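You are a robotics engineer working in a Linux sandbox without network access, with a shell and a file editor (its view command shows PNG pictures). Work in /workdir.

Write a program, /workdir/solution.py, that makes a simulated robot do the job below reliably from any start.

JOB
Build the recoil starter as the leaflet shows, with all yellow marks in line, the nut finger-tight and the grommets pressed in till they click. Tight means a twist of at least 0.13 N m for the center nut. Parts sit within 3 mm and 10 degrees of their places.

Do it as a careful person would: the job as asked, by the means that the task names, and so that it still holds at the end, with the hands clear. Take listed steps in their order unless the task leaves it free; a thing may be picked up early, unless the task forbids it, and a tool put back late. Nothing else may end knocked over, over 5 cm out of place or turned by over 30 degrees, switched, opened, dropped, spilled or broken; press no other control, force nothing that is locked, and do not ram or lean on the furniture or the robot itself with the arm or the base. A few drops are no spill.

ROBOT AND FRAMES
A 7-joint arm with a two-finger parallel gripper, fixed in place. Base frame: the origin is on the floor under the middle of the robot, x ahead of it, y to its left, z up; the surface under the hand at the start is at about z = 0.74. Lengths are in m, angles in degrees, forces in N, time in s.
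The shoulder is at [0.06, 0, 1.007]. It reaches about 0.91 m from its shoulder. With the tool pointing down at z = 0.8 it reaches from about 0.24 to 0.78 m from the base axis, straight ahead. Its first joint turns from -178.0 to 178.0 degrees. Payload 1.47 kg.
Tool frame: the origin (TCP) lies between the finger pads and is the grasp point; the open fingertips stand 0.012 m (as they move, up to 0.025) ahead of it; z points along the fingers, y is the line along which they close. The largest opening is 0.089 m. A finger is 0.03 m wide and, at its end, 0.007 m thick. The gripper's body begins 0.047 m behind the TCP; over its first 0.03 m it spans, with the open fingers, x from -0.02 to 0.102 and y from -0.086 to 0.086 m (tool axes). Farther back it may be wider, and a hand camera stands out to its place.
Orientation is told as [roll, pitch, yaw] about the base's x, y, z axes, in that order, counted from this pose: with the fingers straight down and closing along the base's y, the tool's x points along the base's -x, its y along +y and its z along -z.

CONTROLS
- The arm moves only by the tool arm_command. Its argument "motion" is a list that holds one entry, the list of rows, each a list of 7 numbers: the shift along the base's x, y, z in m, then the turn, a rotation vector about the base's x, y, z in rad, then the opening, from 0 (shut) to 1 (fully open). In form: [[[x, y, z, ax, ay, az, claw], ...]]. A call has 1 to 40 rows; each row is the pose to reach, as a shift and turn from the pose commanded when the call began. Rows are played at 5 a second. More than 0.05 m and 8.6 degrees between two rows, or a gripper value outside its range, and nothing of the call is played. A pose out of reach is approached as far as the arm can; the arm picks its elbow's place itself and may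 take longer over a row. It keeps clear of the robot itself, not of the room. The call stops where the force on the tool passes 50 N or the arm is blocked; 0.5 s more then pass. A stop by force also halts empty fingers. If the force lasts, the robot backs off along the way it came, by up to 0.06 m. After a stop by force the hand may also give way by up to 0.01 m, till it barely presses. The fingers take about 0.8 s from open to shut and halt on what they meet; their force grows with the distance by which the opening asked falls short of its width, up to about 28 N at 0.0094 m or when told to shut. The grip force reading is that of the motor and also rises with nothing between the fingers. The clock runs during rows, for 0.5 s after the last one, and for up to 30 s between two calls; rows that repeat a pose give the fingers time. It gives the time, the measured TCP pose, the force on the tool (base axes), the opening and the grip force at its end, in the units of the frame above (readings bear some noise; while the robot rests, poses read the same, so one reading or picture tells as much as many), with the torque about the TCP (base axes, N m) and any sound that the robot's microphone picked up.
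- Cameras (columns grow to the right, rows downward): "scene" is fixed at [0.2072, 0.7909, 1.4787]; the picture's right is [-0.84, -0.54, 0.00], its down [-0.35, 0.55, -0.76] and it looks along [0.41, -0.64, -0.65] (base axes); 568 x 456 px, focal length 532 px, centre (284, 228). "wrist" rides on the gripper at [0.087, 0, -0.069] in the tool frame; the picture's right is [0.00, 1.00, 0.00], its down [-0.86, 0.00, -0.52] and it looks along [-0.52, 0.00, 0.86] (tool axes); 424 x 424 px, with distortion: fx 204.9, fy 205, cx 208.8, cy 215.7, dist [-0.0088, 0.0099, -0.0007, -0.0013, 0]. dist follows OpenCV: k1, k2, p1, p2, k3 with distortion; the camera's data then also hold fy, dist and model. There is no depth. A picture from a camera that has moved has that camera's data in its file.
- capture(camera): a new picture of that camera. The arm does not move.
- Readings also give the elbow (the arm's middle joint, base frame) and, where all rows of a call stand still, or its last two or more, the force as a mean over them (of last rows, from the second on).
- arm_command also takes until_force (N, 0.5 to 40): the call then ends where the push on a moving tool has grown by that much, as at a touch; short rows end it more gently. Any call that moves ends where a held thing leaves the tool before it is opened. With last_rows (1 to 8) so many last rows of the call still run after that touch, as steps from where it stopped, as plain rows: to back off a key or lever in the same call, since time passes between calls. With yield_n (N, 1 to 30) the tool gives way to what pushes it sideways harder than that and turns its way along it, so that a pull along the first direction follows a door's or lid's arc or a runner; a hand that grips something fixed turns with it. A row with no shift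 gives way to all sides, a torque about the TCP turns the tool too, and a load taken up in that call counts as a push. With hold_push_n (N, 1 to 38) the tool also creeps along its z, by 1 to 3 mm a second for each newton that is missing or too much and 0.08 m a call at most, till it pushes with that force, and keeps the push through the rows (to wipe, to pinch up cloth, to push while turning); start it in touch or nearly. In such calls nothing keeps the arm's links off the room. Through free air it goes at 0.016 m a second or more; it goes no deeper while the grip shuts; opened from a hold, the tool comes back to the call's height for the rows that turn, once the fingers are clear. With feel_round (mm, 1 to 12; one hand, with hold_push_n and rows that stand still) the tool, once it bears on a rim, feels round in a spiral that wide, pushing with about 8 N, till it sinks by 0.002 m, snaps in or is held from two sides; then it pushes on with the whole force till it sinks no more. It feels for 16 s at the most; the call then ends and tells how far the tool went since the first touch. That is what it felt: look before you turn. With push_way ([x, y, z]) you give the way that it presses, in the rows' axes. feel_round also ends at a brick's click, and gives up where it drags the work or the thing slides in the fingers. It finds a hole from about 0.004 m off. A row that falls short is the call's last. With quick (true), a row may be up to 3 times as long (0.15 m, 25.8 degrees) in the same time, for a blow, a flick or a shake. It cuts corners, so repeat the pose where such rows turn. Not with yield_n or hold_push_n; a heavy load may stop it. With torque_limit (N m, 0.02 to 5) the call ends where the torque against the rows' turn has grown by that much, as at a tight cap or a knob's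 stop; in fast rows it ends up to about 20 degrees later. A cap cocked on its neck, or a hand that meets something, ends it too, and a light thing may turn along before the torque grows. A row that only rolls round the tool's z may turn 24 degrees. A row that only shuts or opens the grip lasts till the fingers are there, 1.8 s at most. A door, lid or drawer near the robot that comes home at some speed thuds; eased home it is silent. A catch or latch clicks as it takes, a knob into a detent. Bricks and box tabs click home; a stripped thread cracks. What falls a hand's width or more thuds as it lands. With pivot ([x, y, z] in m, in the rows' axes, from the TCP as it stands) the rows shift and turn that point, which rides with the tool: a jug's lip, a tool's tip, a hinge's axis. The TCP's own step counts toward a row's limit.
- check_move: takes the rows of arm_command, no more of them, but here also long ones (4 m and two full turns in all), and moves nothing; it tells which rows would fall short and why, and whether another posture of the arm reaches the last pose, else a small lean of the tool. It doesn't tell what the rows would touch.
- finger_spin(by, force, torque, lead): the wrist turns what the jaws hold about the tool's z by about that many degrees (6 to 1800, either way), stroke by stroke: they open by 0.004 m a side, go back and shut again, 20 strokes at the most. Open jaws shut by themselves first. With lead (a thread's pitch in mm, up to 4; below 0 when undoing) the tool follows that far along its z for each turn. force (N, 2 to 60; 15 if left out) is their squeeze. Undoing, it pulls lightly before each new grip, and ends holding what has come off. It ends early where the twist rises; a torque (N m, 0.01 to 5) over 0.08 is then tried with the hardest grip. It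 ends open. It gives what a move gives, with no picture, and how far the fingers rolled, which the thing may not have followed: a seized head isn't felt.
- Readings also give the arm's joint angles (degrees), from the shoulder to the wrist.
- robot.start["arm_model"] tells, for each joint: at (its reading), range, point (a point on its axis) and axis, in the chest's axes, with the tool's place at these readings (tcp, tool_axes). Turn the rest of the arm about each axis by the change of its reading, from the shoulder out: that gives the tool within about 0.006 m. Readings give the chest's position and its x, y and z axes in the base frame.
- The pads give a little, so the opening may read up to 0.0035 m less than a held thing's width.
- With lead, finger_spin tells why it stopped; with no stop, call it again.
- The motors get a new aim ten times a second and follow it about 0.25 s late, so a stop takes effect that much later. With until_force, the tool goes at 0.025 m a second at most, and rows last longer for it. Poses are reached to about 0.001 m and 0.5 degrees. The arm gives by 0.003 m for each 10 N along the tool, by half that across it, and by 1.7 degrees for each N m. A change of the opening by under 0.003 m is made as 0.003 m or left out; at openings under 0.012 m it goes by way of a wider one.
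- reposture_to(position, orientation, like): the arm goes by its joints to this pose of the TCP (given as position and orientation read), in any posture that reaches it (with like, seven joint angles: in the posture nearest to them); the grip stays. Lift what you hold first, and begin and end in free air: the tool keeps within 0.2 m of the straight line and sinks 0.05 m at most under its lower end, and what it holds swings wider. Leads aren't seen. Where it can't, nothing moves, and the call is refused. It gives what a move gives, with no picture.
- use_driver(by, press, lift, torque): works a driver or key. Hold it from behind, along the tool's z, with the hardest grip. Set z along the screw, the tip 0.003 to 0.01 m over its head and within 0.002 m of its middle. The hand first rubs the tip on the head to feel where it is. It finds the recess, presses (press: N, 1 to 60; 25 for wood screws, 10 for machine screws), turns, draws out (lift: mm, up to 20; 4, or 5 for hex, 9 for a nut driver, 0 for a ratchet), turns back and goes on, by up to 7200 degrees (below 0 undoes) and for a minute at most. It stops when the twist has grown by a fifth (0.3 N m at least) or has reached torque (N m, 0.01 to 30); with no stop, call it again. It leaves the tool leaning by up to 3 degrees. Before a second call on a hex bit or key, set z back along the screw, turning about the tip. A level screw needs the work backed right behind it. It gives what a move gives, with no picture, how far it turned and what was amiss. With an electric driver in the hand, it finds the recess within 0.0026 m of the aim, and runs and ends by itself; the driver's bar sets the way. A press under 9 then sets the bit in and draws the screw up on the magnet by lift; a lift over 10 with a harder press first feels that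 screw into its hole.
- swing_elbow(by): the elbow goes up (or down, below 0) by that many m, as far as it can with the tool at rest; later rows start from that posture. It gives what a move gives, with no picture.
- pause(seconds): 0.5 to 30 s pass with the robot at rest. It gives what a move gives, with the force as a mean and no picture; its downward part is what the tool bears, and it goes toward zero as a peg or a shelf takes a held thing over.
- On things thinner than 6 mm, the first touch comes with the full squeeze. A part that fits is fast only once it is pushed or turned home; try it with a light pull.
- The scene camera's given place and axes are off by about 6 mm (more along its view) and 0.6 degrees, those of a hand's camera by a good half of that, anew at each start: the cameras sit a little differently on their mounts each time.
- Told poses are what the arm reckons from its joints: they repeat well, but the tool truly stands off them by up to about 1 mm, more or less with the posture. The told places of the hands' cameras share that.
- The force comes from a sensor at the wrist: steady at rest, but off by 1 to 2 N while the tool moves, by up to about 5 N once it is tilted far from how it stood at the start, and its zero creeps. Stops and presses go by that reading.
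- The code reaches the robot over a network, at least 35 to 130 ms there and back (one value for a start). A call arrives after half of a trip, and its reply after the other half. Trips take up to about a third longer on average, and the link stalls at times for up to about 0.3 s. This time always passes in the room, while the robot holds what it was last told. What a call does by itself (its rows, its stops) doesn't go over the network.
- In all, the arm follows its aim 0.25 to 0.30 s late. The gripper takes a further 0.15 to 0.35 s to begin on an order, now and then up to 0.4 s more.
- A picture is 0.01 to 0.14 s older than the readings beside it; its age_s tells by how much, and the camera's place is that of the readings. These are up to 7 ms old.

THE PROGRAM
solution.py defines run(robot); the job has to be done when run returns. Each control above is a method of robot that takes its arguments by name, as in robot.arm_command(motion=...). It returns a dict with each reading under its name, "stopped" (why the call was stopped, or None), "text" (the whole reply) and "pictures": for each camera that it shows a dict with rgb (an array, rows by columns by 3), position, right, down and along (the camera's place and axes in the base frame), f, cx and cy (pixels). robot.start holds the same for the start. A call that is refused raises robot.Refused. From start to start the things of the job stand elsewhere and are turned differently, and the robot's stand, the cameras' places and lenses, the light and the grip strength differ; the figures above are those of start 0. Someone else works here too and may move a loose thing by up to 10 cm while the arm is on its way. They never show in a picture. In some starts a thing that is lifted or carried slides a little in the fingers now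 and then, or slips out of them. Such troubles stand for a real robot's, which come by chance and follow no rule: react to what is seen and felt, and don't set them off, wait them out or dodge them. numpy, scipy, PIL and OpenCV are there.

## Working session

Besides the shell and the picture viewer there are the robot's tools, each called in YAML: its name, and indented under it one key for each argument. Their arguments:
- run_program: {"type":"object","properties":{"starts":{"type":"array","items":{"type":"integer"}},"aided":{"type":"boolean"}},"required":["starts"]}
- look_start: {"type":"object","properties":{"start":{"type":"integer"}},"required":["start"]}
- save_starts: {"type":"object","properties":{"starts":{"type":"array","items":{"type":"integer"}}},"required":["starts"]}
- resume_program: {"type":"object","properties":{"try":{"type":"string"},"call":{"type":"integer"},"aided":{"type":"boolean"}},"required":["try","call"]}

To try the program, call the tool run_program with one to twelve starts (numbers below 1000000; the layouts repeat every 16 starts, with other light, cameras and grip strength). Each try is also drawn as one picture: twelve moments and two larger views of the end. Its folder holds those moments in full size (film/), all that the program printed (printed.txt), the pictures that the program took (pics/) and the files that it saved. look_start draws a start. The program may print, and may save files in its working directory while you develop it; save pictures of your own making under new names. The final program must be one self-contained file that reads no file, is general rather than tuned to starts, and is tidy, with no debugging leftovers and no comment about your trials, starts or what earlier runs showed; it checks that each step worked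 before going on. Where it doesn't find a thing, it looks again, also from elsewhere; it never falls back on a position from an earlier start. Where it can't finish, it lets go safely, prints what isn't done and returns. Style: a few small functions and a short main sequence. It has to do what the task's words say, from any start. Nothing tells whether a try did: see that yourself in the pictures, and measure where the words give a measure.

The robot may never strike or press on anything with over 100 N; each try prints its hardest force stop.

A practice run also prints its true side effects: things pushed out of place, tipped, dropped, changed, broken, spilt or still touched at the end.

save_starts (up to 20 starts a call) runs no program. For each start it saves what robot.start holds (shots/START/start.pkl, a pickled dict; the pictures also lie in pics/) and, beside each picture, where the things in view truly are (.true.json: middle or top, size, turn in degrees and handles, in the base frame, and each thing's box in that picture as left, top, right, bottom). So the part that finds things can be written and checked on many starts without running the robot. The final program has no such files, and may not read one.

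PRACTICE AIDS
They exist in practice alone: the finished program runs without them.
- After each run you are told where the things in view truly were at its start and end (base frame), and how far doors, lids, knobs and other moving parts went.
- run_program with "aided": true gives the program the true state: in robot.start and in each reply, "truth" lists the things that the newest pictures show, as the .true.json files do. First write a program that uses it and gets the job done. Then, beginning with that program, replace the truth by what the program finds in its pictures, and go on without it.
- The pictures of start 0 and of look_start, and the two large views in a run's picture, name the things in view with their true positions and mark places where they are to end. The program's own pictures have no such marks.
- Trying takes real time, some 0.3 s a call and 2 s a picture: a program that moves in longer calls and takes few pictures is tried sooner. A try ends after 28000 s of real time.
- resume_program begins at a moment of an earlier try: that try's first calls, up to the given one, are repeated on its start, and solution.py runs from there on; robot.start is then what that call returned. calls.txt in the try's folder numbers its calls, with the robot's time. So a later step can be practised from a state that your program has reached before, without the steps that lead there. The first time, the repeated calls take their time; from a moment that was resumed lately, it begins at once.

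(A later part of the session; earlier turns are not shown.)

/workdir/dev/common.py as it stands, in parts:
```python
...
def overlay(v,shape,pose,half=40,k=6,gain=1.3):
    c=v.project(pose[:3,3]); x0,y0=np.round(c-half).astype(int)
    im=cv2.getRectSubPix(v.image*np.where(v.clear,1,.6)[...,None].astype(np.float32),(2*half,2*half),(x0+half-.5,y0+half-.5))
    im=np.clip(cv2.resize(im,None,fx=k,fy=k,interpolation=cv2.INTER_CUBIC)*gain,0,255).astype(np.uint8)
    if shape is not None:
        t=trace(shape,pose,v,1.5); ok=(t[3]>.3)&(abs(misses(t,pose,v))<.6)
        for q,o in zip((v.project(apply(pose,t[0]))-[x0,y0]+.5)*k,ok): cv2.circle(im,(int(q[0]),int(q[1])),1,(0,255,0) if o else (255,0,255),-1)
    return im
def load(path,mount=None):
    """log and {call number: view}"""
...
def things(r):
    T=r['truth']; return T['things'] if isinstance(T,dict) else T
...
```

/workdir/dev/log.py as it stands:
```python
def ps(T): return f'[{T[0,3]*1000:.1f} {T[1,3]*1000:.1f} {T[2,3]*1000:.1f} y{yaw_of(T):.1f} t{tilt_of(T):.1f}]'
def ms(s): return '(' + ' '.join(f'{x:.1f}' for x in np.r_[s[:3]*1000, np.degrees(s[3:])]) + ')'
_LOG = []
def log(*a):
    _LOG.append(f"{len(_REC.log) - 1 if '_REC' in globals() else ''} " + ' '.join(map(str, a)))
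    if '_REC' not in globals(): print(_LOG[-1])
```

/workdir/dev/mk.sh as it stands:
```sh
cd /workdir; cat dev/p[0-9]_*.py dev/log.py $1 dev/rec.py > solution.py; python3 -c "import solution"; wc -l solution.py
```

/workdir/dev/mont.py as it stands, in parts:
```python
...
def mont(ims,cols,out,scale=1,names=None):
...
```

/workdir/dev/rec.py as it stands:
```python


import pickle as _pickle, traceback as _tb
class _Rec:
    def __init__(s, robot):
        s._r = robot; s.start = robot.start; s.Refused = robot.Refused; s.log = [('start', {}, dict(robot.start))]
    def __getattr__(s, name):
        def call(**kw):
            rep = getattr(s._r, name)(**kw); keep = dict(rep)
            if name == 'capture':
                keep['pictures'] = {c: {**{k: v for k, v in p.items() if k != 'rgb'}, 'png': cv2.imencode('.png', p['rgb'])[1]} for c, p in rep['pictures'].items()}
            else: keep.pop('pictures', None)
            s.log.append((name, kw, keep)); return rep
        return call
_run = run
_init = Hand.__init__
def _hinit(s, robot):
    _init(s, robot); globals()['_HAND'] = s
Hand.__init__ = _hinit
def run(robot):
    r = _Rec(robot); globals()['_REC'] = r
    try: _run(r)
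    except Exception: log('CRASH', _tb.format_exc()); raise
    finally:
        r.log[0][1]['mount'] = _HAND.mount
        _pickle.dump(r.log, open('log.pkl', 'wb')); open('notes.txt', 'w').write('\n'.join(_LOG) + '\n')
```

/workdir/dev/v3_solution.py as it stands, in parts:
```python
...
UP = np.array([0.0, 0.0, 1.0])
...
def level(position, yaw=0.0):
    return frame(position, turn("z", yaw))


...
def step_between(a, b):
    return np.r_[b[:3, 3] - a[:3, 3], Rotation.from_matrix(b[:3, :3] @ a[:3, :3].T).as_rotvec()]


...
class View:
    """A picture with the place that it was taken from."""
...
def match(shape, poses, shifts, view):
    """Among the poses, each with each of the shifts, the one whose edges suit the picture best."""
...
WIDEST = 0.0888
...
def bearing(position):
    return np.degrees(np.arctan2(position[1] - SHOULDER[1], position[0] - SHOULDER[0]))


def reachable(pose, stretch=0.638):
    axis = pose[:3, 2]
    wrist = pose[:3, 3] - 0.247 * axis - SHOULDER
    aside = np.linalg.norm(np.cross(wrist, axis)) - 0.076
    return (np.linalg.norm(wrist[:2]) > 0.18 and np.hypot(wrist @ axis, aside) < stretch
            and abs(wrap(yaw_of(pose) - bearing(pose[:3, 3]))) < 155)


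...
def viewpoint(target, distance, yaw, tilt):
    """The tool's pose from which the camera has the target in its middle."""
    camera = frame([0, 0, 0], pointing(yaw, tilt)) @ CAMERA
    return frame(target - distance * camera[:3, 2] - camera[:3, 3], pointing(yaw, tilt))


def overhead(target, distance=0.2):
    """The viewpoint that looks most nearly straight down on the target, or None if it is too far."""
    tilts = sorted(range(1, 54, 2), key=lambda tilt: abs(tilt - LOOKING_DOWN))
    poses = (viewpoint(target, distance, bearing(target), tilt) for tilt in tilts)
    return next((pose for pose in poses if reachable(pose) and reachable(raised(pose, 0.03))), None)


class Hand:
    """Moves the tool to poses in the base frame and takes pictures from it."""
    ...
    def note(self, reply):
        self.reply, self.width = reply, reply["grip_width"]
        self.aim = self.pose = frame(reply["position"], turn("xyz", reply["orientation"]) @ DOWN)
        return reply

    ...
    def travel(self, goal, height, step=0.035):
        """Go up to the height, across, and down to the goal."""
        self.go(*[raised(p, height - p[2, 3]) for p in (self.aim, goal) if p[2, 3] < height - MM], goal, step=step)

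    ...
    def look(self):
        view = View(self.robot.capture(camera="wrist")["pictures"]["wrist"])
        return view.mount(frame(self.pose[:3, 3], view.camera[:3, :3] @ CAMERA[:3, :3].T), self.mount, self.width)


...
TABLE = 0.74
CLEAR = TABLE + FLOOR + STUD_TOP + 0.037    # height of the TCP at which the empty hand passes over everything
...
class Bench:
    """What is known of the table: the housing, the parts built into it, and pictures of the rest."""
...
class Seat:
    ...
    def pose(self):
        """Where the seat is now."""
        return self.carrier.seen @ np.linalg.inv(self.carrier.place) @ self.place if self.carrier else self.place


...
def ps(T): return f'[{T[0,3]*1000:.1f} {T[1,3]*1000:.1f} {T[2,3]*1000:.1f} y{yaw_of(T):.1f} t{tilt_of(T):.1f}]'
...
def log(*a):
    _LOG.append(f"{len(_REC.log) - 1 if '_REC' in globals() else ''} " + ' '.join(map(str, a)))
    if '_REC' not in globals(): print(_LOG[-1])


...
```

```bash
cd /workdir && cat > /tmp/a.py <<'E'
exec(open('/workdir/dev/common.py').read())
ims=[]
for run,c,p in [('009_start53',39,(0.62,0.17,0.76)),('010_start65',243,(0.546,-0.044,0.755)),('010_start77',39,(0.636,0.164,0.76))]:
    L,V=load('runs/'+run)
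    v=V[c]; ims.append(overlay(v,None,level(np.array(p)),half=100,k=2))
mont(ims,3,'/tmp/m.png',1)
L,V=load('runs/009_start53')
for t in things(L[39][2]): print(t)
E
python3 /tmp/a.py; cat dev/mont.py
```

```text
{'name': 'spring cassette', 'centre': [0.652, 0.236, 0.765], 'size': [0.056, 0.065, 0.02], 'yaw': -20.0, 'tilt': 157, 'foot_top_z': [0.74, 0.789]}
{'name': 'rope pulley', 'centre': [0.687, 0.446, 0.752], 'size': [0.124, 0.124, 0.025], 'yaw': -82.0, 'tilt': 0, 'foot_top_z': [0.74, 0.765]}
{'name': 'starter pawl', 'centre': [0.639, 0.021, 0.745], 'size': [0.015, 0.036, 0.01], 'yaw': -67.0, 'tilt': 0, 'foot_top_z': [0.74, 0.751]}
{'name': 'starter pawl', 'centre': [0.655, -0.047, 0.745], 'size': [0.015, 0.036, 0.01], 'yaw': -103.0, 'tilt': 0, 'foot_top_z': [0.74, 0.751]}
{'name': 'starter pawl', 'centre': [0.68, -0.135, 0.745], 'size': [0.015, 0.036, 0.01], 'yaw': -65.0, 'tilt': 0, 'foot_top_z': [0.74, 0.751]}
{'name': 'friction spring', 'centre': [0.555, 0.5, 0.752], 'size': [0.022, 0.022, 0.009], 'yaw': -90.0, 'tilt': 0, 'foot_top_z': [0.748, 0.757]}
{'name': 'pawl retainer', 'centre': [0.77, -0.132, 0.745], 'size': [0.088, 0.088, 0.011], 'yaw': -93.0, 'tilt': 0, 'foot_top_z': [0.74, 0.751]}
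{'name': 'center nut', 'centre': [0.555, 0.39, 0.754], 'size': [0.017, 0.02, 0.012], 'yaw': -90.0, 'tilt': 0, 'foot_top_z': [0.748, 0.76]}
{'name': 'mounting grommet', 'centre': [0.535, 0.005, 0.755], 'size': [0.019, 0.019, 0.019], 'yaw': -90.0, 'tilt': 0, 'foot_top_z': [0.746, 0.764]}
{'name': 'mounting grommet', 'centre': [0.535, -0.045, 0.755], 'size': [0.019, 0.019, 0.019], 'yaw': -90.0, 'tilt': 0, 'foot_top_z': [0.746, 0.764]}
{'name': 'mounting grommet', 'centre': [0.535, -0.095, 0.755], 'size': [0.019, 0.019, 0.019], 'yaw': -90.0, 'tilt': 0, 'foot_top_z': [0.746, 0.764]}
{'name': 'leaflet', 'centre': [0.936, 0.212, 0.873], 'size': [0.42, 0.193, 0.265], 'yaw': -84.0, 'tilt': 0, 'foot_top_z': [0.74, 1.005]}
import sys,pickle,numpy as np,cv2
def mont(ims,cols,out,scale=1,names=None):
    ims=[cv2.resize(i,None,fx=scale,fy=scale,interpolation=cv2.INTER_CUBIC) for i in ims]
    h=max(i.shape[0] for i in ims);w=max(i.shape[1] for i in ims)
    rows=(len(ims)+cols-1)//cols
    W=np.zeros((rows*h,cols*w,3),np.uint8)
    for k,i in enumerate(ims):
        if i.ndim==2: i=np.dstack([i]*3)
        i=i.copy()
        if names: cv2.putText(i,str(names[k]),(3,14),0,.5,(255,255,0),1)
        W[k//cols*h:k//cols*h+i.shape[0],k%cols*w:k%cols*w+i.shape[1]]=i
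    cv2.imwrite(out,W[...,::-1])
if __name__=='__main__':
    S=pickle.load(open(sys.argv[1]+'/shots.pkl','rb')); sc=float(sys.argv[2]); cols=int(sys.argv[3])
    sel=[s for i,s in enumerate(S) if s['name'] in sys.argv[4:] or str(i) in sys.argv[4:] or len(sys.argv)==4]
    mont([s['pic']['rgb'] for s in sel],cols,'/tmp/a.png',sc,[s['name'] for s in sel])
```

View /tmp/m.png

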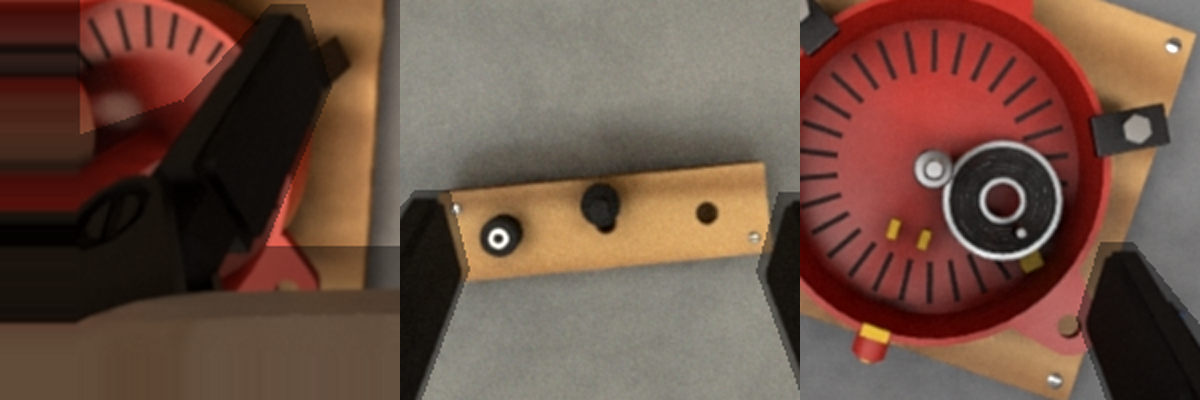

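```bash
cd /workdir && cat > dev/drop.py <<'E'


# ---- practice hook: let parts fall during the carry and record how they land
import random as _random
_D = dict(armed=False, part=None, done=set(), rng=None, first=0)
_play, _carry, _install = Hand.play, carry, install
def _truth(reply):
    T = reply.get('truth') or []
    return T['things'] if isinstance(T, dict) else T
def _dplay(s, poses, **o):
    if _D['armed'] and len(poses) > 7:
        _D['armed'] = False
        k = _D['rng'].randint(2, len(poses) - 2); claw = s.claw; wide = (s.width + 0.012) / WIDEST
        poses = (poses + [poses[-1]] * 3)[:k + 3][:40]
        rows = [[*map(float, step_between(s.aim, p)), claw if i < k - 2 else wide] for i, p in enumerate(poses)]
        s.note(s.robot.arm_command(motion=[rows]))
        _play(s, [s.aim] * 3)
        s.reply['stopped'] = 'stopped: the held thing left the tool (hook)'
        _D['fell'] = s.pose
        return False
    return _play(s, poses, **o)
Hand.play = _dplay
def carry(hand, held, seat):
    if id(seat) not in _D['done'] and _D['n'] > _D['first']:
        _D['done'].add(id(seat)); _D['armed'] = True; _D['part'] = seat.part
    _carry(hand, held, seat)
_find = Bench.find
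def _dfind(s, part, hint=None):
    if _D.get('fell') is not None:
        at = _D.pop('fell'); hand = s.hand; hand.claw = 1.0
        hand.travel(overhead(at[:3, 3] * [1, 1, 0] + (TABLE + .015) * UP, 0.24), CLEAR, step=0.04)
        T = [t for t in _truth(hand.robot.capture(camera='wrist')) if t['name'] == part.name]
        T = [t for t in T if all(np.hypot(*(np.array(t['centre'][:2]) - b.pose[:2, 3])) > .02 for b in s.built if b.part is part)]
        if T:
            t = min(T, key=lambda t: np.hypot(*(np.array(t['centre'][:2]) - at[:2, 3])) - .05 * (t['tilt'] > 5))
            log('DROP', part.name, ps(at), '->', t['centre'], 'tilt', t['tilt'], 'yaw', t['yaw'])
            if t['tilt'] > 5:
                c = np.array(t['centre']); side = bearing(c)
                for yaw, tilt, d in [(0, 31, .2), (-70, 0, .18), (0, 0, .18), (70, 0, .18)]:
                    p = viewpoint(c, d, side + yaw, tilt)
                    if reachable(p): hand.travel(p, CLEAR); hand.look(); log('PIC')
                if GIVE_UP: raise KeyError
        else: log('DROP', part.name, ps(at), '-> unseen')
    _D['finds'] += 1
    if _D['finds'] > 3 and GIVE_UP: raise KeyError
    return _find(s, part, hint)
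Bench.find = _dfind
GIVE_UP = True
def install(hand, bench, seat):
    if _D['rng'] is None:
        _D['rng'] = _random.Random(int(hand.robot.start['pictures']['scene']['rgb'].sum())); _D['n'] = 0
        _D['first'] = _D['rng'].choice([0, 0, 1, 1, 2, 2, 3, 5])
    _D['n'] += 1; _D['finds'] = 0
    try: _install(hand, bench, seat)
    except (KeyError, Trouble): log('GAVE UP', seat.part.name); seat.seen = seat.place
E
sh dev/mk.sh dev/drop.py
```

```text
1026 solution.py
```

run_program:
  starts: [80,81,82,83,84,85,86,87,88,89]
  aided: true

```text
start 80: the program ran to its end; ended at 636 s after 381 calls; force stops 0; side effects: none; picture: runs/011_start80/film.png
truly, at the start (base frame, m): spring cassette middle [0.74, 0.005, 0.75], turned -104.0 degrees; rope pulley middle [0.721, 0.455, 0.752], turned -55.0 degrees; starter pawl middle [0.539, 0.072, 0.745], turned -95.0 degrees; starter pawl middle [0.609, 0.044, 0.745], turned -89.0 degrees; starter pawl middle [0.648, -0.002, 0.745], turned -78.0 degrees; friction spring middle [0.557, 0.5, 0.752], turned -97.0 degrees; pawl retainer middle [0.826, -0.108, 0.745], turned -121.0 degrees; copper washer middle [0.555, 0.445, 0.757], turned -90.0 degrees; center nut middle [0.555, 0.39, 0.754], turned -90.0 degrees; mounting grommet middle [0.535, 0.005, 0.755], turned -90.0 degrees; mounting grommet middle [0.535, -0.045, 0.755], turned -90.0 degrees; mounting grommet middle [0.535, -0.095, 0.755], turned -90.0 degrees
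truly, at the end (base frame, m): rope pulley middle [0.64, 0.2, 0.775], turned -90.0 degrees; starter pawl middle [0.653, 0.243, 0.782], turned 58.0 degrees; starter pawl middle [0.672, 0.168, 0.782], turned -59.0 degrees; starter pawl middle [0.597, 0.189, 0.782], turned -178.0 degrees; friction spring middle [0.631, 0.271, 0.78], turned -139.0 degrees; pawl retainer middle [0.64, 0.199, 0.795], turned -85.0 degrees; copper washer middle [0.64, 0.2, 0.801], turned -90.0 degrees; center nut middle [0.592, 0.245, 0.78], turned -149.0 degrees; mounting grommet middle [0.587, -0.039, 0.748], turned -96.0 degrees; mounting grommet middle [0.594, 0.12, 0.777], turned -43.0 degrees; mounting grommet middle [0.709, 0.203, 0.784], turned 152.0 degrees; leaflet middle [0.947, 0.232, 0.873], turned -89.0 degrees
friction spring: the arm stopped: the held thing left the tool (hook)
pawl retainer: the arm stopped: the held thing left the tool (hook)
pawl retainer: no loose pawl retainer was found
pawl retainer: no loose pawl retainer was found
copper washer: the arm stopped: the held thing left the tool (hook)
center nut: the arm stopped: the held thing left the tool (hook)
mounting grommet: the arm stopped: the held thing left the tool (hook)
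mounting grommet: the arm stopped: the held thing left the tool (hook)
mounting grommet: the arm stopped: the held thing left the tool (hook)
The recoil starter is built.

start 81: the program ran to its end; ended at 894 s after 444 calls; force stops 0; side effects: none; picture: runs/011_start81/film.png
truly, at the start (base frame, m): spring cassette middle [0.712, 0.004, 0.75], turned -106.0 degrees; rope pulley middle [0.673, 0.443, 0.752], turned -87.0 degrees; starter pawl middle [0.616, 0.02, 0.745], turned -78.0 degrees; starter pawl middle [0.619, -0.045, 0.745], turned -111.0 degrees; starter pawl middle [0.629, -0.113, 0.745], turned -77.0 degrees; friction spring middle [0.555, 0.5, 0.752], turned -90.0 degrees; pawl retainer middle [0.765, -0.128, 0.745], turned -86.0 degrees; copper washer middle [0.555, 0.445, 0.757], turned -90.0 degrees; center nut middle [0.555, 0.39, 0.754], turned -85.0 degrees; mounting grommet middle [0.535, 0.005, 0.755], turned -90.0 degrees; mounting grommet middle [0.535, -0.045, 0.755], turned -90.0 degrees; mounting grommet middle [0.535, -0.095, 0.755], turned -90.0 degrees
truly, at the end (base frame, m): rope pulley middle [0.641, 0.2, 0.775], turned -92.0 degrees; starter pawl middle [0.664, 0.087, 0.746], turned 173.0 degrees; starter pawl middle [0.606, 0.066, 0.745], turned -45.0 degrees; pawl retainer middle [0.64, 0.2, 0.795], turned -59.0 degrees; copper washer middle [0.638, 0.27, 0.777], turned 37.0 degrees; center nut middle [0.64, 0.2, 0.806], turned -48.0 degrees; mounting grommet middle [0.677, 0.253, 0.786], turned -35.0 degrees; mounting grommet middle [0.491, 0.293, 0.749], turned -36.0 degrees; mounting grommet middle [0.594, 0.12, 0.777], turned -65.0 degrees; leaflet middle [0.966, 0.182, 0.873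], turned -84.0 degrees
starter pawl: the arm stopped: the held thing left the tool (hook)
starter pawl: the arm stopped: the held thing left the tool (hook)
starter pawl: the arm stopped: the held thing left the tool (hook)
friction spring: the arm stopped: the held thing left the tool (hook)
pawl retainer: the pawl retainer is not where it was seen
pawl retainer: the arm stopped: the held thing left the tool (hook)
copper washer: the arm stopped: the held thing left the tool (hook)
copper washer: something is in the way of the fingers at the copper washer
copper washer: something is in the way of the fingers at the copper washer
center nut: the arm stopped: the held thing left the tool (hook)
mounting grommet: the arm stopped: the held thing left the tool (hook)
mounting grommet: the arm stopped: the held thing left the tool (hook)
mounting grommet: no loose mounting grommet was found
mounting grommet: no loose mounting grommet was found
mounting grommet: no loose mounting grommet was found
The recoil starter is built.

start 82: the program ran to its end; ended at 791 s after 486 calls; force stops 0; side effects: none; picture: runs/011_start82/film.png
truly, at the start (base frame, m): spring cassette middle [0.718, 0.029, 0.75], turned -86.0 degrees; rope pulley middle [0.678, 0.448, 0.752], turned -89.0 degrees; starter pawl middle [0.609, -0.01, 0.745], turned -81.0 degrees; starter pawl middle [0.611, -0.055, 0.745], turned -105.0 degrees; starter pawl middle [0.615, -0.147, 0.745], turned -112.0 degrees; friction spring middle [0.555, 0.5, 0.752], turned -90.0 degrees; pawl retainer middle [0.725, -0.103, 0.745], turned -100.0 degrees; copper washer middle [0.555, 0.445, 0.757], turned -90.0 degrees; center nut middle [0.555, 0.39, 0.754], turned -90.0 degrees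; mounting grommet middle [0.535, 0.005, 0.755], turned -90.0 degrees; mounting grommet middle [0.535, -0.045, 0.755], turned -90.0 degrees; mounting grommet middle [0.535, -0.095, 0.755], turned -90.0 degrees
truly, at the end (base frame, m): rope pulley middle [0.64, 0.2, 0.775], turned -90.0 degrees; starter pawl middle [0.597, 0.19, 0.782], turned -180.0 degrees; starter pawl middle [0.604, -0.009, 0.747], turned 178.0 degrees; starter pawl middle [0.692, 0.076, 0.745], turned 177.0 degrees; friction spring middle [0.613, 0.37, 0.744], turned -116.0 degrees; pawl retainer middle [0.64, 0.2, 0.795], turned -28.0 degrees; copper washer middle [0.622, 0.248, 0.778], turned -142.0 degrees; center nut middle [0.617, 0.318, 0.748], turned 27.0 degrees; mounting grommet middle [0.54, 0.044, 0.749], turned 87.0 degrees; mounting grommet middle [0.579, 0.045, 0.748], turned -83.0 degrees; mounting grommet middle [0.707, 0.062, 0.749], turned 138.0 degrees; leaflet middle [0.964, 0.078, 0.873], turned -100.0 degrees
starter pawl: the arm stopped: the held thing left the tool (hook)
starter pawl: the arm stopped: the held thing left the tool (hook)
friction spring: the arm stopped: the held thing left the tool (hook)
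friction spring: no loose friction spring was found
friction spring: no loose friction spring was found
pawl retainer: the arm stopped: the held thing left the tool (hook)
copper washer: the arm stopped: the held thing left the tool (hook)
copper washer: something is in the way of the fingers at the copper washer
copper washer: something is in the way of the fingers at the copper washer
center nut: the arm stopped: the held thing left the tool (hook)
mounting grommet: the arm stopped: the held thing left the tool (hook)
mounting grommet: the arm stopped: the held thing left the tool (hook)
mounting grommet: the arm stopped: the held thing left the tool (hook)
The recoil starter is built.

start 83: the program ran to its end; ended at 849 s after 407 calls; force stops 0; side effects: none; picture: runs/011_start83/film.png
truly, at the start (base frame, m): spring cassette middle [0.74, -0.005, 0.75], turned -96.0 degrees; rope pulley middle [0.707, 0.442, 0.752], turned -85.0 degrees; starter pawl middle [0.65, 0.05, 0.745], turned -74.0 degrees; starter pawl middle [0.621, -0.019, 0.745], turned -98.0 degrees; starter pawl middle [0.618, -0.123, 0.745], turned -107.0 degrees; friction spring middle [0.555, 0.5, 0.752], turned -90.0 degrees; pawl retainer middle [0.773, -0.101, 0.745], turned -84.0 degrees; copper washer middle [0.555, 0.445, 0.757], turned -90.0 degrees; center nut middle [0.558, 0.402, 0.754], turned -85.0 degrees; mounting grommet middle [0.535, 0.005, 0.755], turned -90.0 degrees; mounting grommet middle [0.535, -0.045, 0.755], turned -90.0 degrees; mounting grommet middle [0.535, -0.095, 0.755], turned -90.0 degrees
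truly, at the end (base frame, m): rope pulley middle [0.641, 0.2, 0.776], turned -91.0 degrees; starter pawl middle [0.62, 0.049, 0.746], turned 27.0 degrees; starter pawl middle [0.661, 0.227, 0.783], turned 171.0 degrees; starter pawl middle [0.675, 0.042, 0.745], turned 177.0 degrees; friction spring middle [0.635, 0.299, 0.752], turned -154.0 degrees; pawl retainer middle [0.641, 0.2, 0.795], turned -37.0 degrees; copper washer middle [0.617, 0.284, 0.749], turned 35.0 degrees; center nut middle [0.64, 0.2, 0.806], turned -6.0 degrees; mounting grommet middle [0.588, 0.245, 0.783], turned -90.0 degrees; mounting grommet middle [0.648, 0.025, 0.749], turned 112.0 degrees; mounting grommet middle [0.615, 0.136, 0.783], turned 88.0 degrees; leaflet middle [0.933, 0.212, 0.873], turned -97.0 degrees
rope pulley: the arm stopped in row 6: the held thing left the tool; the commanded pose is now the measured one
starter pawl: the starter pawl is not where it was seen
starter pawl: the arm stopped: the held thing left the tool (hook)
starter pawl: the arm stopped: the held thing left the tool (hook)
starter pawl: the arm stopped: the held thing left the tool (hook)
friction spring: the arm stopped: the held thing left the tool (hook)
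friction spring: something is in the way of the fingers at the friction spring
friction spring: something is in the way of the fingers at the friction spring
pawl retainer: the arm stopped: the held thing left the tool (hook)
pawl retainer: the arm stopped in row 12: the held thing left the tool; the commanded pose is now the measured one
copper washer: the arm stopped: the held thing left the tool (hook)
center nut: the arm stopped: the held thing left the tool (hook)
mounting grommet: the arm stopped: the held thing left the tool (hook)
mounting grommet: the arm stopped: the held thing left the tool (hook)
mounting grommet: the arm stopped: the held thing left the tool (hook)
The recoil starter is built.

start 84: the program ran to its end; ended at 862 s after 408 calls; force stops 0; side effects: none; picture: runs/011_start84/film.png
truly, at the start (base frame, m): spring cassette middle [0.744, 0.033, 0.75], turned -90.0 degrees; rope pulley middle [0.687, 0.413, 0.752], turned -95.0 degrees; starter pawl middle [0.659, 0.06, 0.745], turned -111.0 degrees; starter pawl middle [0.664, -0.03, 0.745], turned -108.0 degrees; starter pawl middle [0.617, -0.088, 0.745], turned -98.0 degrees; friction spring middle [0.555, 0.5, 0.752], turned -90.0 degrees; pawl retainer middle [0.743, -0.125, 0.745], turned -90.0 degrees; copper washer middle [0.555, 0.445, 0.757], turned -90.0 degrees; center nut middle [0.56, 0.404, 0.754], turned -91.0 degrees; mounting grommet middle [0.535, 0.005, 0.755], turned -90.0 degrees; mounting grommet middle [0.535, -0.045, 0.755], turned -90.0 degrees; mounting grommet middle [0.535, -0.095, 0.755], turned -90.0 degrees
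truly, at the end (base frame, m): spring cassette middle [0.786, 0.082, 0.75], turned 150.0 degrees; rope pulley middle [0.64, 0.2, 0.768], turned -92.0 degrees; starter pawl middle [0.596, 0.19, 0.777], turned -135.0 degrees; starter pawl middle [0.678, 0.059, 0.745], turned -20.0 degrees; friction spring middle [0.664, 0.235, 0.772], turned -135.0 degrees; pawl retainer middle [0.641, 0.2, 0.795], turned 19.0 degrees; copper washer middle [0.6, 0.367, 0.741], turned 71.0 degrees; center nut middle [0.64, 0.2, 0.806], turned -48.0 degrees; mounting grommet middle [0.6, 0.066, 0.749], turned 32.0 degrees; mounting grommet middle [0.522, -0.053, 0.763], turned -59.0 degrees; mounting grommet middle [0.594, 0.279, 0.777], turned -2.0 degrees; leaflet middle [0.932, 0.171, 0.873], turned -99.0 degrees
spring cassette: the arm stopped: the held thing left the tool (hook)
spring cassette: the spring cassette can't be gripped as it lies
spring cassette: the spring cassette can't be gripped as it lies
rope pulley: the arm stopped: the held thing left the tool (hook)
rope pulley: the rope pulley is not in its seat
rope pulley: the rope pulley is not in its seat
starter pawl: the arm stopped: the held thing left the tool (hook)
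starter pawl: the arm stopped: the held thing left the tool (hook)
starter pawl: the arm stopped: the held thing left the tool (hook)
friction spring: the arm stopped: the held thing left the tool (hook)
pawl retainer: the arm stopped: the held thing left the tool (hook)
copper washer: the arm stopped: the held thing left the tool (hook)
center nut: the arm stopped: the held thing left the tool (hook)
mounting grommet: the arm stopped: the held thing left the tool (hook)
mounting grommet: the arm stopped: the held thing left the tool (hook)
mounting grommet: the arm stopped: the held thing left the tool (hook)
The recoil starter is built.

start 85: the program ran to its end; ended at 817 s after 475 calls; force stops 0; side effects: none; picture: runs/011_start85/film.png
truly, at the start (base frame, m): spring cassette middle [0.748, 0.043, 0.75], turned -61.0 degrees; rope pulley middle [0.687, 0.446, 0.752], turned -82.0 degrees; starter pawl middle [0.639, 0.021, 0.745], turned -67.0 degrees; starter pawl middle [0.655, -0.047, 0.745], turned -103.0 degrees; starter pawl middle [0.68, -0.135, 0.745], turned -65.0 degrees; friction spring middle [0.555, 0.5, 0.752], turned -90.0 degrees; pawl retainer middle [0.77, -0.132, 0.745], turned -93.0 degrees; copper washer middle [0.555, 0.445, 0.757], turned -90.0 degrees; center nut middle [0.555, 0.39, 0.754], turned -90.0 degrees; mounting grommet middle [0.535, 0.005, 0.755], turned -90.0 degrees; mounting grommet middle [0.535, -0.045, 0.755], turned -90.0 degrees; mounting grommet middle [0.535, -0.095, 0.755], turned -90.0 degrees
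truly, at the end (base frame, m): spring cassette middle [0.635, 0.2, 0.761], turned -91.0 degrees; rope pulley middle [0.659, 0.263, 0.795], turned -77.0 degrees; starter pawl middle [0.581, 0.195, 0.756], turned -2.0 degrees; starter pawl middle [0.604, 0.169, 0.756], turned -25.0 degrees; starter pawl middle [0.573, 0.075, 0.747], turned 140.0 degrees; friction spring middle [0.453, 0.257, 0.75], turned -32.0 degrees; pawl retainer middle [0.709, 0.071, 0.75], turned -82.0 degrees; copper washer middle [0.594, 0.34, 0.75], turned -27.0 degrees; center nut middle [0.607, 0.221, 0.759], turned 137.0 degrees; mounting grommet middle [0.594, 0.12, 0.777], turned -90.0 degrees; mounting grommet middle [0.732, 0.2, 0.777], turned -59.0 degrees; mounting grommet middle [0.71, 0.134, 0.757], turned -63.0 degrees; leaflet middle [0.936, 0.212, 0.873], turned -84.0 degrees
rope pulley: the arm stopped: the held thing left the tool (hook)
starter pawl: the arm stopped: the held thing left the tool (hook)
starter pawl: the starter pawl is not in its seat
starter pawl: something is in the way of the fingers at the starter pawl
starter pawl: the arm stopped: the held thing left the tool (hook)
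starter pawl: the arm stopped: the held thing left the tool (hook)
friction spring: the arm stopped: the held thing left the tool (hook)
pawl retainer: the arm stopped: the held thing left the tool (hook)
copper washer: the arm stopped: the held thing left the tool (hook)
copper washer: the copper washer was missed
copper washer: no loose copper washer was found
center nut: the arm stopped: the held thing left the tool (hook)
mounting grommet: the arm stopped: the held thing left the tool (hook)
mounting grommet: the arm stopped: the held thing left the tool (hook)
mounting grommet: no loose mounting grommet was found
mounting grommet: no loose mounting grommet was found
mounting grommet: no loose mounting grommet was found
The recoil starter is built.

start 86: the program ran to its end; ended at 898 s after 560 calls; force stops 0; side effects: none; picture: runs/011_start86/film.png
truly, at the start (base frame, m): spring cassette middle [0.766, 0.025, 0.75], turned -123.0 degrees; rope pulley middle [0.698, 0.418, 0.752], turned -82.0 degrees; starter pawl middle [0.689, -0.013, 0.745], turned -56.0 degrees; starter pawl middle [0.633, 0.032, 0.745], turned -83.0 degrees; starter pawl middle [0.666, -0.058, 0.745], turned -106.0 degrees; friction spring middle [0.555, 0.5, 0.752], turned -90.0 degrees; pawl retainer middle [0.802, -0.085, 0.745], turned -100.0 degrees; copper washer middle [0.555, 0.445, 0.757], turned -90.0 degrees; center nut middle [0.551, 0.407, 0.754], turned -86.0 degrees; mounting grommet middle [0.535, 0.005, 0.755], turned -90.0 degrees; mounting grommet middle [0.535, -0.045, 0.755], turned -90.0 degrees; mounting grommet middle [0.535, -0.095, 0.755], turned -90.0 degrees
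truly, at the end (base frame, m): rope pulley middle [0.641, 0.2, 0.775], turned -88.0 degrees; starter pawl middle [0.621, 0.164, 0.783], turned -82.0 degrees; starter pawl middle [0.645, 0.228, 0.783], turned 171.0 degrees; starter pawl middle [0.644, 0.108, 0.754], turned -162.0 degrees; friction spring middle [0.611, 0.374, 0.744], turned -52.0 degrees; pawl retainer middle [0.744, 0.089, 0.752], turned -104.0 degrees; copper washer middle [0.539, 0.462, 0.758], turned -87.0 degrees; center nut middle [0.624, 0.263, 0.781], turned -156.0 degrees; mounting grommet middle [0.571, -0.069, 0.748], turned -36.0 degrees; mounting grommet middle [0.594, 0.12, 0.777], turned -62.0 degrees; mounting grommet middle [0.601, 0.167, 0.785], turned -67.0 degrees
rope pulley: the arm stopped: the held thing left the tool (hook)
starter pawl: the arm stopped: the held thing left the tool (hook)
starter pawl: the arm stopped: the held thing left the tool (hook)
starter pawl: the arm stopped: the held thing left the tool (hook)
friction spring: the arm stopped: the held thing left the tool (hook)
friction spring: no loose friction spring was found
friction spring: no loose friction spring was found
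pawl retainer: the arm stopped: the held thing left the tool (hook)
copper washer: the arm stopped: the held thing left the tool (hook)
copper washer: the copper washer was missed
copper washer: no loose copper washer was found
center nut: the arm stopped: the held thing left the tool (hook)
mounting grommet: the arm stopped: the held thing left the tool (hook)
mounting grommet: the arm stopped: the held thing left the tool (hook)
mounting grommet: the arm stopped: the held thing left the tool (hook)
mounting grommet: the mounting grommet was missed
mounting grommet: no loose mounting grommet was found
The recoil starter is built.

start 87: the program ran to its end; ended at 777 s after 459 calls; force stops 0; side effects: none; picture: runs/011_start87/film.png
truly, at the start (base frame, m): spring cassette middle [0.751, 0.039, 0.75], turned -77.0 degrees; rope pulley middle [0.692, 0.415, 0.752], turned -64.0 degrees; starter pawl middle [0.568, 0.059, 0.745], turned -101.0 degrees; starter pawl middle [0.624, 0.004, 0.745], turned -91.0 degrees; starter pawl middle [0.591, -0.097, 0.745], turned -88.0 degrees; friction spring middle [0.555, 0.5, 0.752], turned -90.0 degrees; pawl retainer middle [0.785, -0.111, 0.745], turned -94.0 degrees; copper washer middle [0.555, 0.445, 0.757], turned -90.0 degrees; center nut middle [0.551, 0.409, 0.754], turned -94.0 degrees; mounting grommet middle [0.535, 0.005, 0.755], turned -90.0 degrees; mounting grommet middle [0.535, -0.045, 0.755], turned -90.0 degrees; mounting grommet middle [0.535, -0.095, 0.755], turned -90.0 degrees
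truly, at the end (base frame, m): spring cassette middle [0.632, 0.156, 0.761], turned -95.0 degrees; rope pulley middle [0.664, 0.34, 0.774], turned -92.0 degrees; starter pawl middle [0.62, 0.201, 0.757], turned -74.0 degrees; starter pawl middle [0.605, 0.08, 0.75], turned -158.0 degrees; friction spring middle [0.653, 0.248, 0.755], turned -79.0 degrees; pawl retainer middle [0.64, 0.2, 0.795], turned -8.0 degrees; copper washer middle [0.654, 0.407, 0.741], turned 61.0 degrees; center nut middle [0.631, 0.234, 0.757], turned -149.0 degrees; mounting grommet middle [0.426, 0.161, 0.749], turned -85.0 degrees; mounting grommet middle [0.78, 0.143, 0.749], turned 61.0 degrees; mounting grommet middle [0.57, 0.073, 0.749], turned 77.0 degrees; leaflet middle [0.939, 0.22, 0.873], turned -90.0 degrees
spring cassette: the spring cassette is not where it was seen
spring cassette: the arm stopped: the held thing left the tool (hook)
spring cassette: something is in the way of the fingers at the spring cassette
rope pulley: the arm stopped: the held thing left the tool (hook)
starter pawl: the arm stopped: the held thing left the tool (hook)
starter pawl: the arm stopped: the held thing left the tool (hook)
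starter pawl: the arm stopped: the held thing left the tool (hook)
friction spring: the arm stopped: the held thing left the tool (hook)
friction spring: something is in the way of the fingers at the friction spring
friction spring: something is in the way of the fingers at the friction spring
pawl retainer: the arm stopped: the held thing left the tool (hook)
pawl retainer: the arm stopped in row 6: the held thing left the tool; the commanded pose is now the measured one
copper washer: the arm stopped: the held thing left the tool (hook)
center nut: the arm stopped: the held thing left the tool (hook)
center nut: no loose center nut was found
center nut: no loose center nut was found
mounting grommet: the arm stopped: the held thing left the tool (hook)
mounting grommet: the arm stopped: the held thing left the tool (hook)
mounting grommet: the arm stopped: the held thing left the tool (hook)
The recoil starter is built.

start 88: the program ran to its end; ended at 1100 s after 558 calls; force stops 0; side effects: none; picture: runs/011_start88/film.png
truly, at the start (base frame, m): spring cassette middle [0.735, 0.049, 0.75], turned -82.0 degrees; rope pulley middle [0.681, 0.435, 0.752], turned -104.0 degrees; starter pawl middle [0.63, 0.038, 0.745], turned -113.0 degrees; starter pawl middle [0.597, -0.047, 0.745], turned -95.0 degrees; starter pawl middle [0.676, -0.112, 0.745], turned -61.0 degrees; friction spring middle [0.555, 0.5, 0.752], turned -90.0 degrees; pawl retainer middle [0.78, -0.062, 0.745], turned -123.0 degrees; copper washer middle [0.554, 0.447, 0.757], turned -88.0 degrees; center nut middle [0.558, 0.407, 0.754], turned -96.0 degrees; mounting grommet middle [0.535, 0.005, 0.755], turned -90.0 degrees; mounting grommet middle [0.535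, -0.045, 0.755], turned -90.0 degrees; mounting grommet middle [0.535, -0.095, 0.755], turned -90.0 degrees
truly, at the end (base frame, m): spring cassette middle [0.793, 0.119, 0.748], turned -82.0 degrees; rope pulley middle [0.674, 0.339, 0.775], turned -117.0 degrees; starter pawl middle [0.63, 0.179, 0.757], turned -20.0 degrees; starter pawl middle [0.593, -0.004, 0.745], turned -1.0 degrees; pawl retainer middle [0.641, 0.199, 0.795], turned -67.0 degrees; center nut middle [0.64, 0.2, 0.806], turned 9.0 degrees; mounting grommet middle [0.594, 0.12, 0.777], turned -87.0 degrees; mounting grommet middle [0.645, -0.103, 0.749], turned -126.0 degrees; leaflet middle [0.914, 0.25, 0.873], turned -87.0 degrees
spring cassette: the arm stopped: the held thing left the tool (hook)
rope pulley: the arm stopped: the held thing left the tool (hook)
starter pawl: the arm stopped: the held thing left the tool (hook)
starter pawl: the arm stopped: the held thing left the tool (hook)
starter pawl: the arm stopped: the held thing left the tool (hook)
friction spring: the arm stopped: the held thing left the tool (hook)
friction spring: the friction spring is not in its seat
friction spring: no loose friction spring was found
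pawl retainer: the arm stopped: the held thing left the tool (hook)
copper washer: the arm stopped: the held thing left the tool (hook)
center nut: the arm stopped: the held thing left the tool (hook)
mounting grommet: the arm stopped: the held thing left the tool (hook)
mounting grommet: the arm stopped: the held thing left the tool (hook)
mounting grommet: no loose mounting grommet was found
mounting grommet: no loose mounting grommet was found
mounting grommet: no loose mounting grommet was found
The recoil starter is built.

start 89: the program ran to its end; ended at 734 s after 425 calls; force stops 0; side effects: none; picture: runs/011_start89/film.png
truly, at the start (base frame, m): spring cassette middle [0.731, -0.004, 0.75], turned -104.0 degrees; rope pulley middle [0.73, 0.436, 0.752], turned -122.0 degrees; starter pawl middle [0.504, 0.107, 0.745], turned -65.0 degrees; starter pawl middle [0.617, -0.059, 0.745], turned -92.0 degrees; starter pawl middle [0.648, -0.139, 0.745], turned -110.0 degrees; friction spring middle [0.555, 0.5, 0.752], turned -90.0 degrees; pawl retainer middle [0.792, -0.124, 0.745], turned -105.0 degrees; copper washer middle [0.554, 0.448, 0.757], turned -88.0 degrees; center nut middle [0.557, 0.408, 0.754], turned -88.0 degrees; mounting grommet middle [0.535, 0.005, 0.755], turned -90.0 degrees; mounting grommet middle [0.535, -0.045, 0.755], turned -90.0 degrees; mounting grommet middle [0.535, -0.095, 0.755], turned -90.0 degrees
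truly, at the end (base frame, m): rope pulley middle [0.64, 0.2, 0.775], turned -88.0 degrees; starter pawl middle [0.651, 0.244, 0.782], turned 61.0 degrees; starter pawl middle [0.597, 0.187, 0.782], turned -177.0 degrees; starter pawl middle [0.672, 0.169, 0.782], turned -58.0 degrees; friction spring middle [0.604, 0.368, 0.744], turned 49.0 degrees; pawl retainer middle [0.752, 0.128, 0.753], turned -76.0 degrees; copper washer middle [0.596, 0.398, 0.745], turned -32.0 degrees; center nut middle [0.614, 0.224, 0.785], turned 125.0 degrees; mounting grommet middle [0.663, 0.115, 0.757], turned -62.0 degrees; mounting grommet middle [0.594, 0.12, 0.777], turned -73.0 degrees; mounting grommet middle [0.567, -0.123, 0.749], turned -113.0 degrees; leaflet middle [0.974, 0.213, 0.873], turned -86.0 degrees
friction spring: the arm stopped: the held thing left the tool (hook)
pawl retainer: the arm stopped: the held thing left the tool (hook)
copper washer: the arm stopped: the held thing left the tool (hook)
center nut: the arm stopped: the held thing left the tool (hook)
mounting grommet: the arm stopped: the held thing left the tool (hook)
mounting grommet: the arm stopped: the held thing left the tool (hook)
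mounting grommet: no loose mounting grommet was found
mounting grommet: no loose mounting grommet was found
mounting grommet: no loose mounting grommet was found
mounting grommet: no loose mounting grommet was found
mounting grommet: no loose mounting grommet was found
The recoil starter is built.
```

```bash
cd /workdir && cp dev/v3_solution.py solution.py; for r in runs/011_*; do grep DROP $r/notes.txt | sed "s/^/${r: -2} /"; done | sed 's/ t1[0-9.]*\]/]/; s/DROP //; s/ y-*[0-9.]*\]/]/' | awk '{k=$4; $3=""; print k, $0}' | sort -s -k1,1 | cut -d' ' -f2- | sed 's/\[[0-9. -]*\] ->//; s/ yaw.*//' | column -c 200
```

```text
bash: column: command not found
```

```bash
cd /workdir && python3 - <<'E'
import glob,re,collections
D=collections.defaultdict(list)
for r in sorted(glob.glob('runs/011_*')):
    for l in open(r+'/notes.txt'):
        m=re.match(r'(\d+) DROP (\w+ \w+) \[(.*?)\] -> (.*)',l)
        if m:
            n=re.findall(r'-?[\d.]+',m[4])
            D[m[2]].append(f"{r[-2:]}@{m[1]}:"+(f"({float(n[0])*1000:.0f},{float(n[1])*1000:.0f},{float(n[2])*1000:.0f})t{n[3]}" if n else 'unseen'))
for k,v in D.items(): print(k,' '.join(v))
E
```

```text
friction spring 80@135:(635,257,786)t37 81@159:(556,500,752)t0 82@151:(613,370,744)t0 83@191:(634,298,752)t0 84@208:(664,235,772)t176 85@198:(453,257,750)t90 86@180:(611,374,744)t0 87@187:(653,248,755)t0 88@165:(555,500,752)t0 89@136:(603,368,744)t180
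pawl retainer 80@160:(640,200,795)t0 81@207:(840,-87,745)t0 82@323:(721,-42,745)t0 83@230:(775,-101,745)t0 84@233:(723,10,745)t0 85@223:(709,71,750)t7 86@325:(744,89,752)t9 87@244:(748,23,745)t0 88@329:(755,8,745)t0 89@163:(752,128,753)t10
copper washer 80@247:(555,449,757)t0 81@245:(638,270,777)t4 82@361:(622,248,778)t0 83@282:(617,284,749)t180 84@271:(600,367,741)t180 85@248:(601,351,741)t0 86@350:(553,461,749)t0 87@298:(654,407,741)t180 88@367:(638,231,752)t180 89@186:(596,398,745)t156
center nut 80@286:(593,245,780)t45 81@284:(588,331,746)t0 82@400:(617,318,748)t90 83@308:(586,337,746)t0 84@297:(577,330,746)t0 85@312:(607,221,759)t90 86@420:(624,263,781)t41 87@317:(631,234,757)t0 88@393:(570,372,754)t0 89@212:(614,224,785)t90
mounting grommet 80@311:(600,147,778)t4 80@345:(709,203,784)t157 80@372:(709,203,784)t157 81@322:(535,5,755)t0 81@358:(677,253,786)t28 82@425:(579,45,748)t56 82@450:(707,62,749)t90 82@477:(579,45,748)t56 83@346:(615,136,783)t68 83@371:(615,136,783)t68 83@398:(588,245,783)t42 84@335:(600,66,749)t90 84@362:(522,-53,763)t90 84@389:(599,268,785)t0 85@337:(535,5,755)t0 85@372:(710,134,757)t0 86@445:(535,-45,755)t0 86@481:(571,-69,748)t56 86@510:(599,166,786)t0 87@406:(570,73,749)t180 87@431:(780,143,749)t180 87@450:(570,73,749)t180 88@432:(535,5,755)t0 88@470:(645,-103,749)t90 89@237:(535,5,755)t0 89@273:(663,115,757)t0
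starter pawl 81@80:(616,210,782)t180 81@107:(616,210,782)t180 81@134:(664,87,746)t90 82@99:(604,-9,747)t90 82@126:(695,76,745)t180 83@77:(650,50,745)t0 83@108:(624,46,746)t90 83@135:(675,42,745)t180 83@164:(659,228,783)t90 84@127:(596,190,777)t176 84@154:(596,190,777)t176 84@181:(655,171,774)t87 85@86:(639,21,745)t0 85@144:(604,169,756)t180 85@173:(604,169,756)t180 86@99:(620,165,783)t90 86@126:(620,165,783)t90 86@153:(647,229,783)t90 87@106:(605,80,750)t14 87@133:(620,201,757)t90 87@160:(667,195,757)t90 88@84:(607,10,745)t180 88@111:(631,180,757)t90 88@140:(628,221,757)t90
spring cassette 84@40:(786,82,750)t0 87@50:(632,156,761)t0 88@40:(793,119,748)t169
rope pulley 84@65:(672,362,757)t4 85@59:(659,264,795)t18 86@59:(684,387,752)t0 87@79:(663,332,776)t23 88@59:(674,339,775)t23
```

```bash
cd /workdir && python3 - <<'E'
import glob,re,collections
for r in sorted(glob.glob('runs/00[789]_*')+glob.glob('runs/01*')):
    try: N=open(r+'/notes.txt').read().split('\n')
    except: continue
    cur=''
    for l in N:
        if ' == ' in l: cur=l[:40]
        if 'left the tool' in l and 'hook' not in l: print(r[5:],cur,'|',l[-62:])
E
cat > /tmp/a.py <<'E'
exec(open('/workdir/dev/common.py').read())
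import re
def drops(pat='runs/011_*'):
    for r in sorted(glob.glob(pat)):
        N=open(r+'/notes.txt').read().split('\n'); L=None
        for i,l in enumerate(N):
            m=re.match(r'(\d+) DROP (\w+ \w+) \[(.*?)\] -> \[(.*)\] tilt (\S+) yaw (\S+)',l)
            if not m: continue
            pics=[]
            for k in N[i+1:]:
                if k.endswith('PIC'): pics.append(int(k.split()[0]))
                else: break
            if not pics: continue
            if L is None: L,V=load(r)
            yield r[-2:],int(m[1]),m[2],np.array(eval(m[4])),float(m[5]),float(m[6]),[V[p] for p in pics]
D=list(drops()); pickle.dump([(a,b,c,d,e,f,[v.__dict__ for v in g]) for a,b,c,d,e,f,g in D],open('/tmp/drops.pkl','wb'))
ims=[];names=[]
for s,c,n,p,t,y,vs in D:
    if n in('center nut','friction spring','copper washer'):
        for v in (vs[0],vs[2]): ims.append(overlay(v,None,level(p),half=30,k=3)); names.append(f'{s} {n[:3]} t{t:.0f}')
mont(ims,8,'/tmp/m.png',1,names)
E
python3 /tmp/a.py
```

```text
008_start47 23 == spring cassette 36.7 [2, -6, -8, 1 | now the measured one [704.1 39.5 852.6 y9.7 t179.8] 0.044 None
009_start48 202 == mounting grommet 499.6 [12, 14, 6 | ow the measured one [583.5 81.0 862.7 y9.5 t179.8] 0.0076 thud
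009_start53 23 == spring cassette 38.5 [2, -6, -7, 1 |  the measured one [641.3 198.0 851.7 y-0.4 t179.9] 0.0441 None
010_start65 42 == rope pulley 70.5 [20, 14, -1, 131, |  the measured one [673.8 338.9 868.8 y34.5 t166.0] 0.0326 thud
010_start65 227 == mounting grommet 534.9 [22, 22, - |  the measured one [584.1 -52.8 862.9 y-5.2 t179.5] 0.0065 None
010_start77 23 == spring cassette 41.0 [3, -6, -9, 1 | w the measured one [640.6 200.0 849.0 y0.4 t179.9] 0.0439 None
011_start83 42 == rope pulley 71.0 [18, 14, 1, 131,  |  the measured one [707.5 442.8 796.6 y34.4 t160.0] 0.0327 None
011_start83 228 == pawl retainer 375.9 [-6, 57, -2,  | w the measured one [719.8 78.1 857.8 y21.6 t175.0] 0.0168 thud
011_start87 242 == pawl retainer 409.4 [12, 36, -5,  |  the measured one [728.1 67.3 857.1 y-48.6 t179.8] 0.0164 NoneTraceback (most recent call last):
  File "/tmp/a.py", line 20, in <module>
    for v in (vs[0],vs[2]): ims.append(overlay(v,None,level(p),half=30,k=3)); names.append(f'{s} {n[:3]} t{t:.0f}')
                    ~~^^^
IndexError: list index out of range
```

View /tmp/m.png

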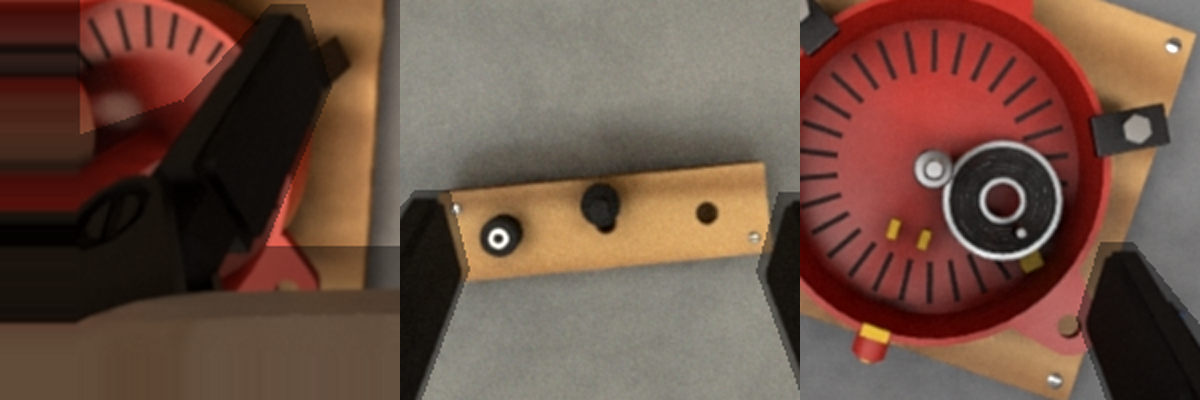

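```bash
cd /workdir && mv /tmp/drops.pkl dev/drops.pkl && cat >> dev/common.py <<'E'
def drops(path='/workdir/dev/drops.pkl'):
    out=[]
    for *a,g in pickle.load(open(path,'rb')):
        vs=[]
        for d in g: v=View.__new__(View); v.__dict__=d; vs.append(v)
        out.append((*a,vs))
    return out
E
cat > /tmp/a.py <<'E'
exec(open('/workdir/dev/common.py').read())
ims=[];names=[]
for s,c,n,p,t,y,vs in drops():
    if n in('center nut','friction spring','copper washer') or (n=='mounting grommet' and s in('82','84','87')):
        for v in (vs[0],vs[len(vs)//2]): ims.append(overlay(v,None,level(p),half=24,k=3)); names.append(f'{s} {n[:3]} t{t:.0f}')
mont(ims,10,'/tmp/m.png',1,names)
E
python3 /tmp/a.py
```

```text
(no output)
```

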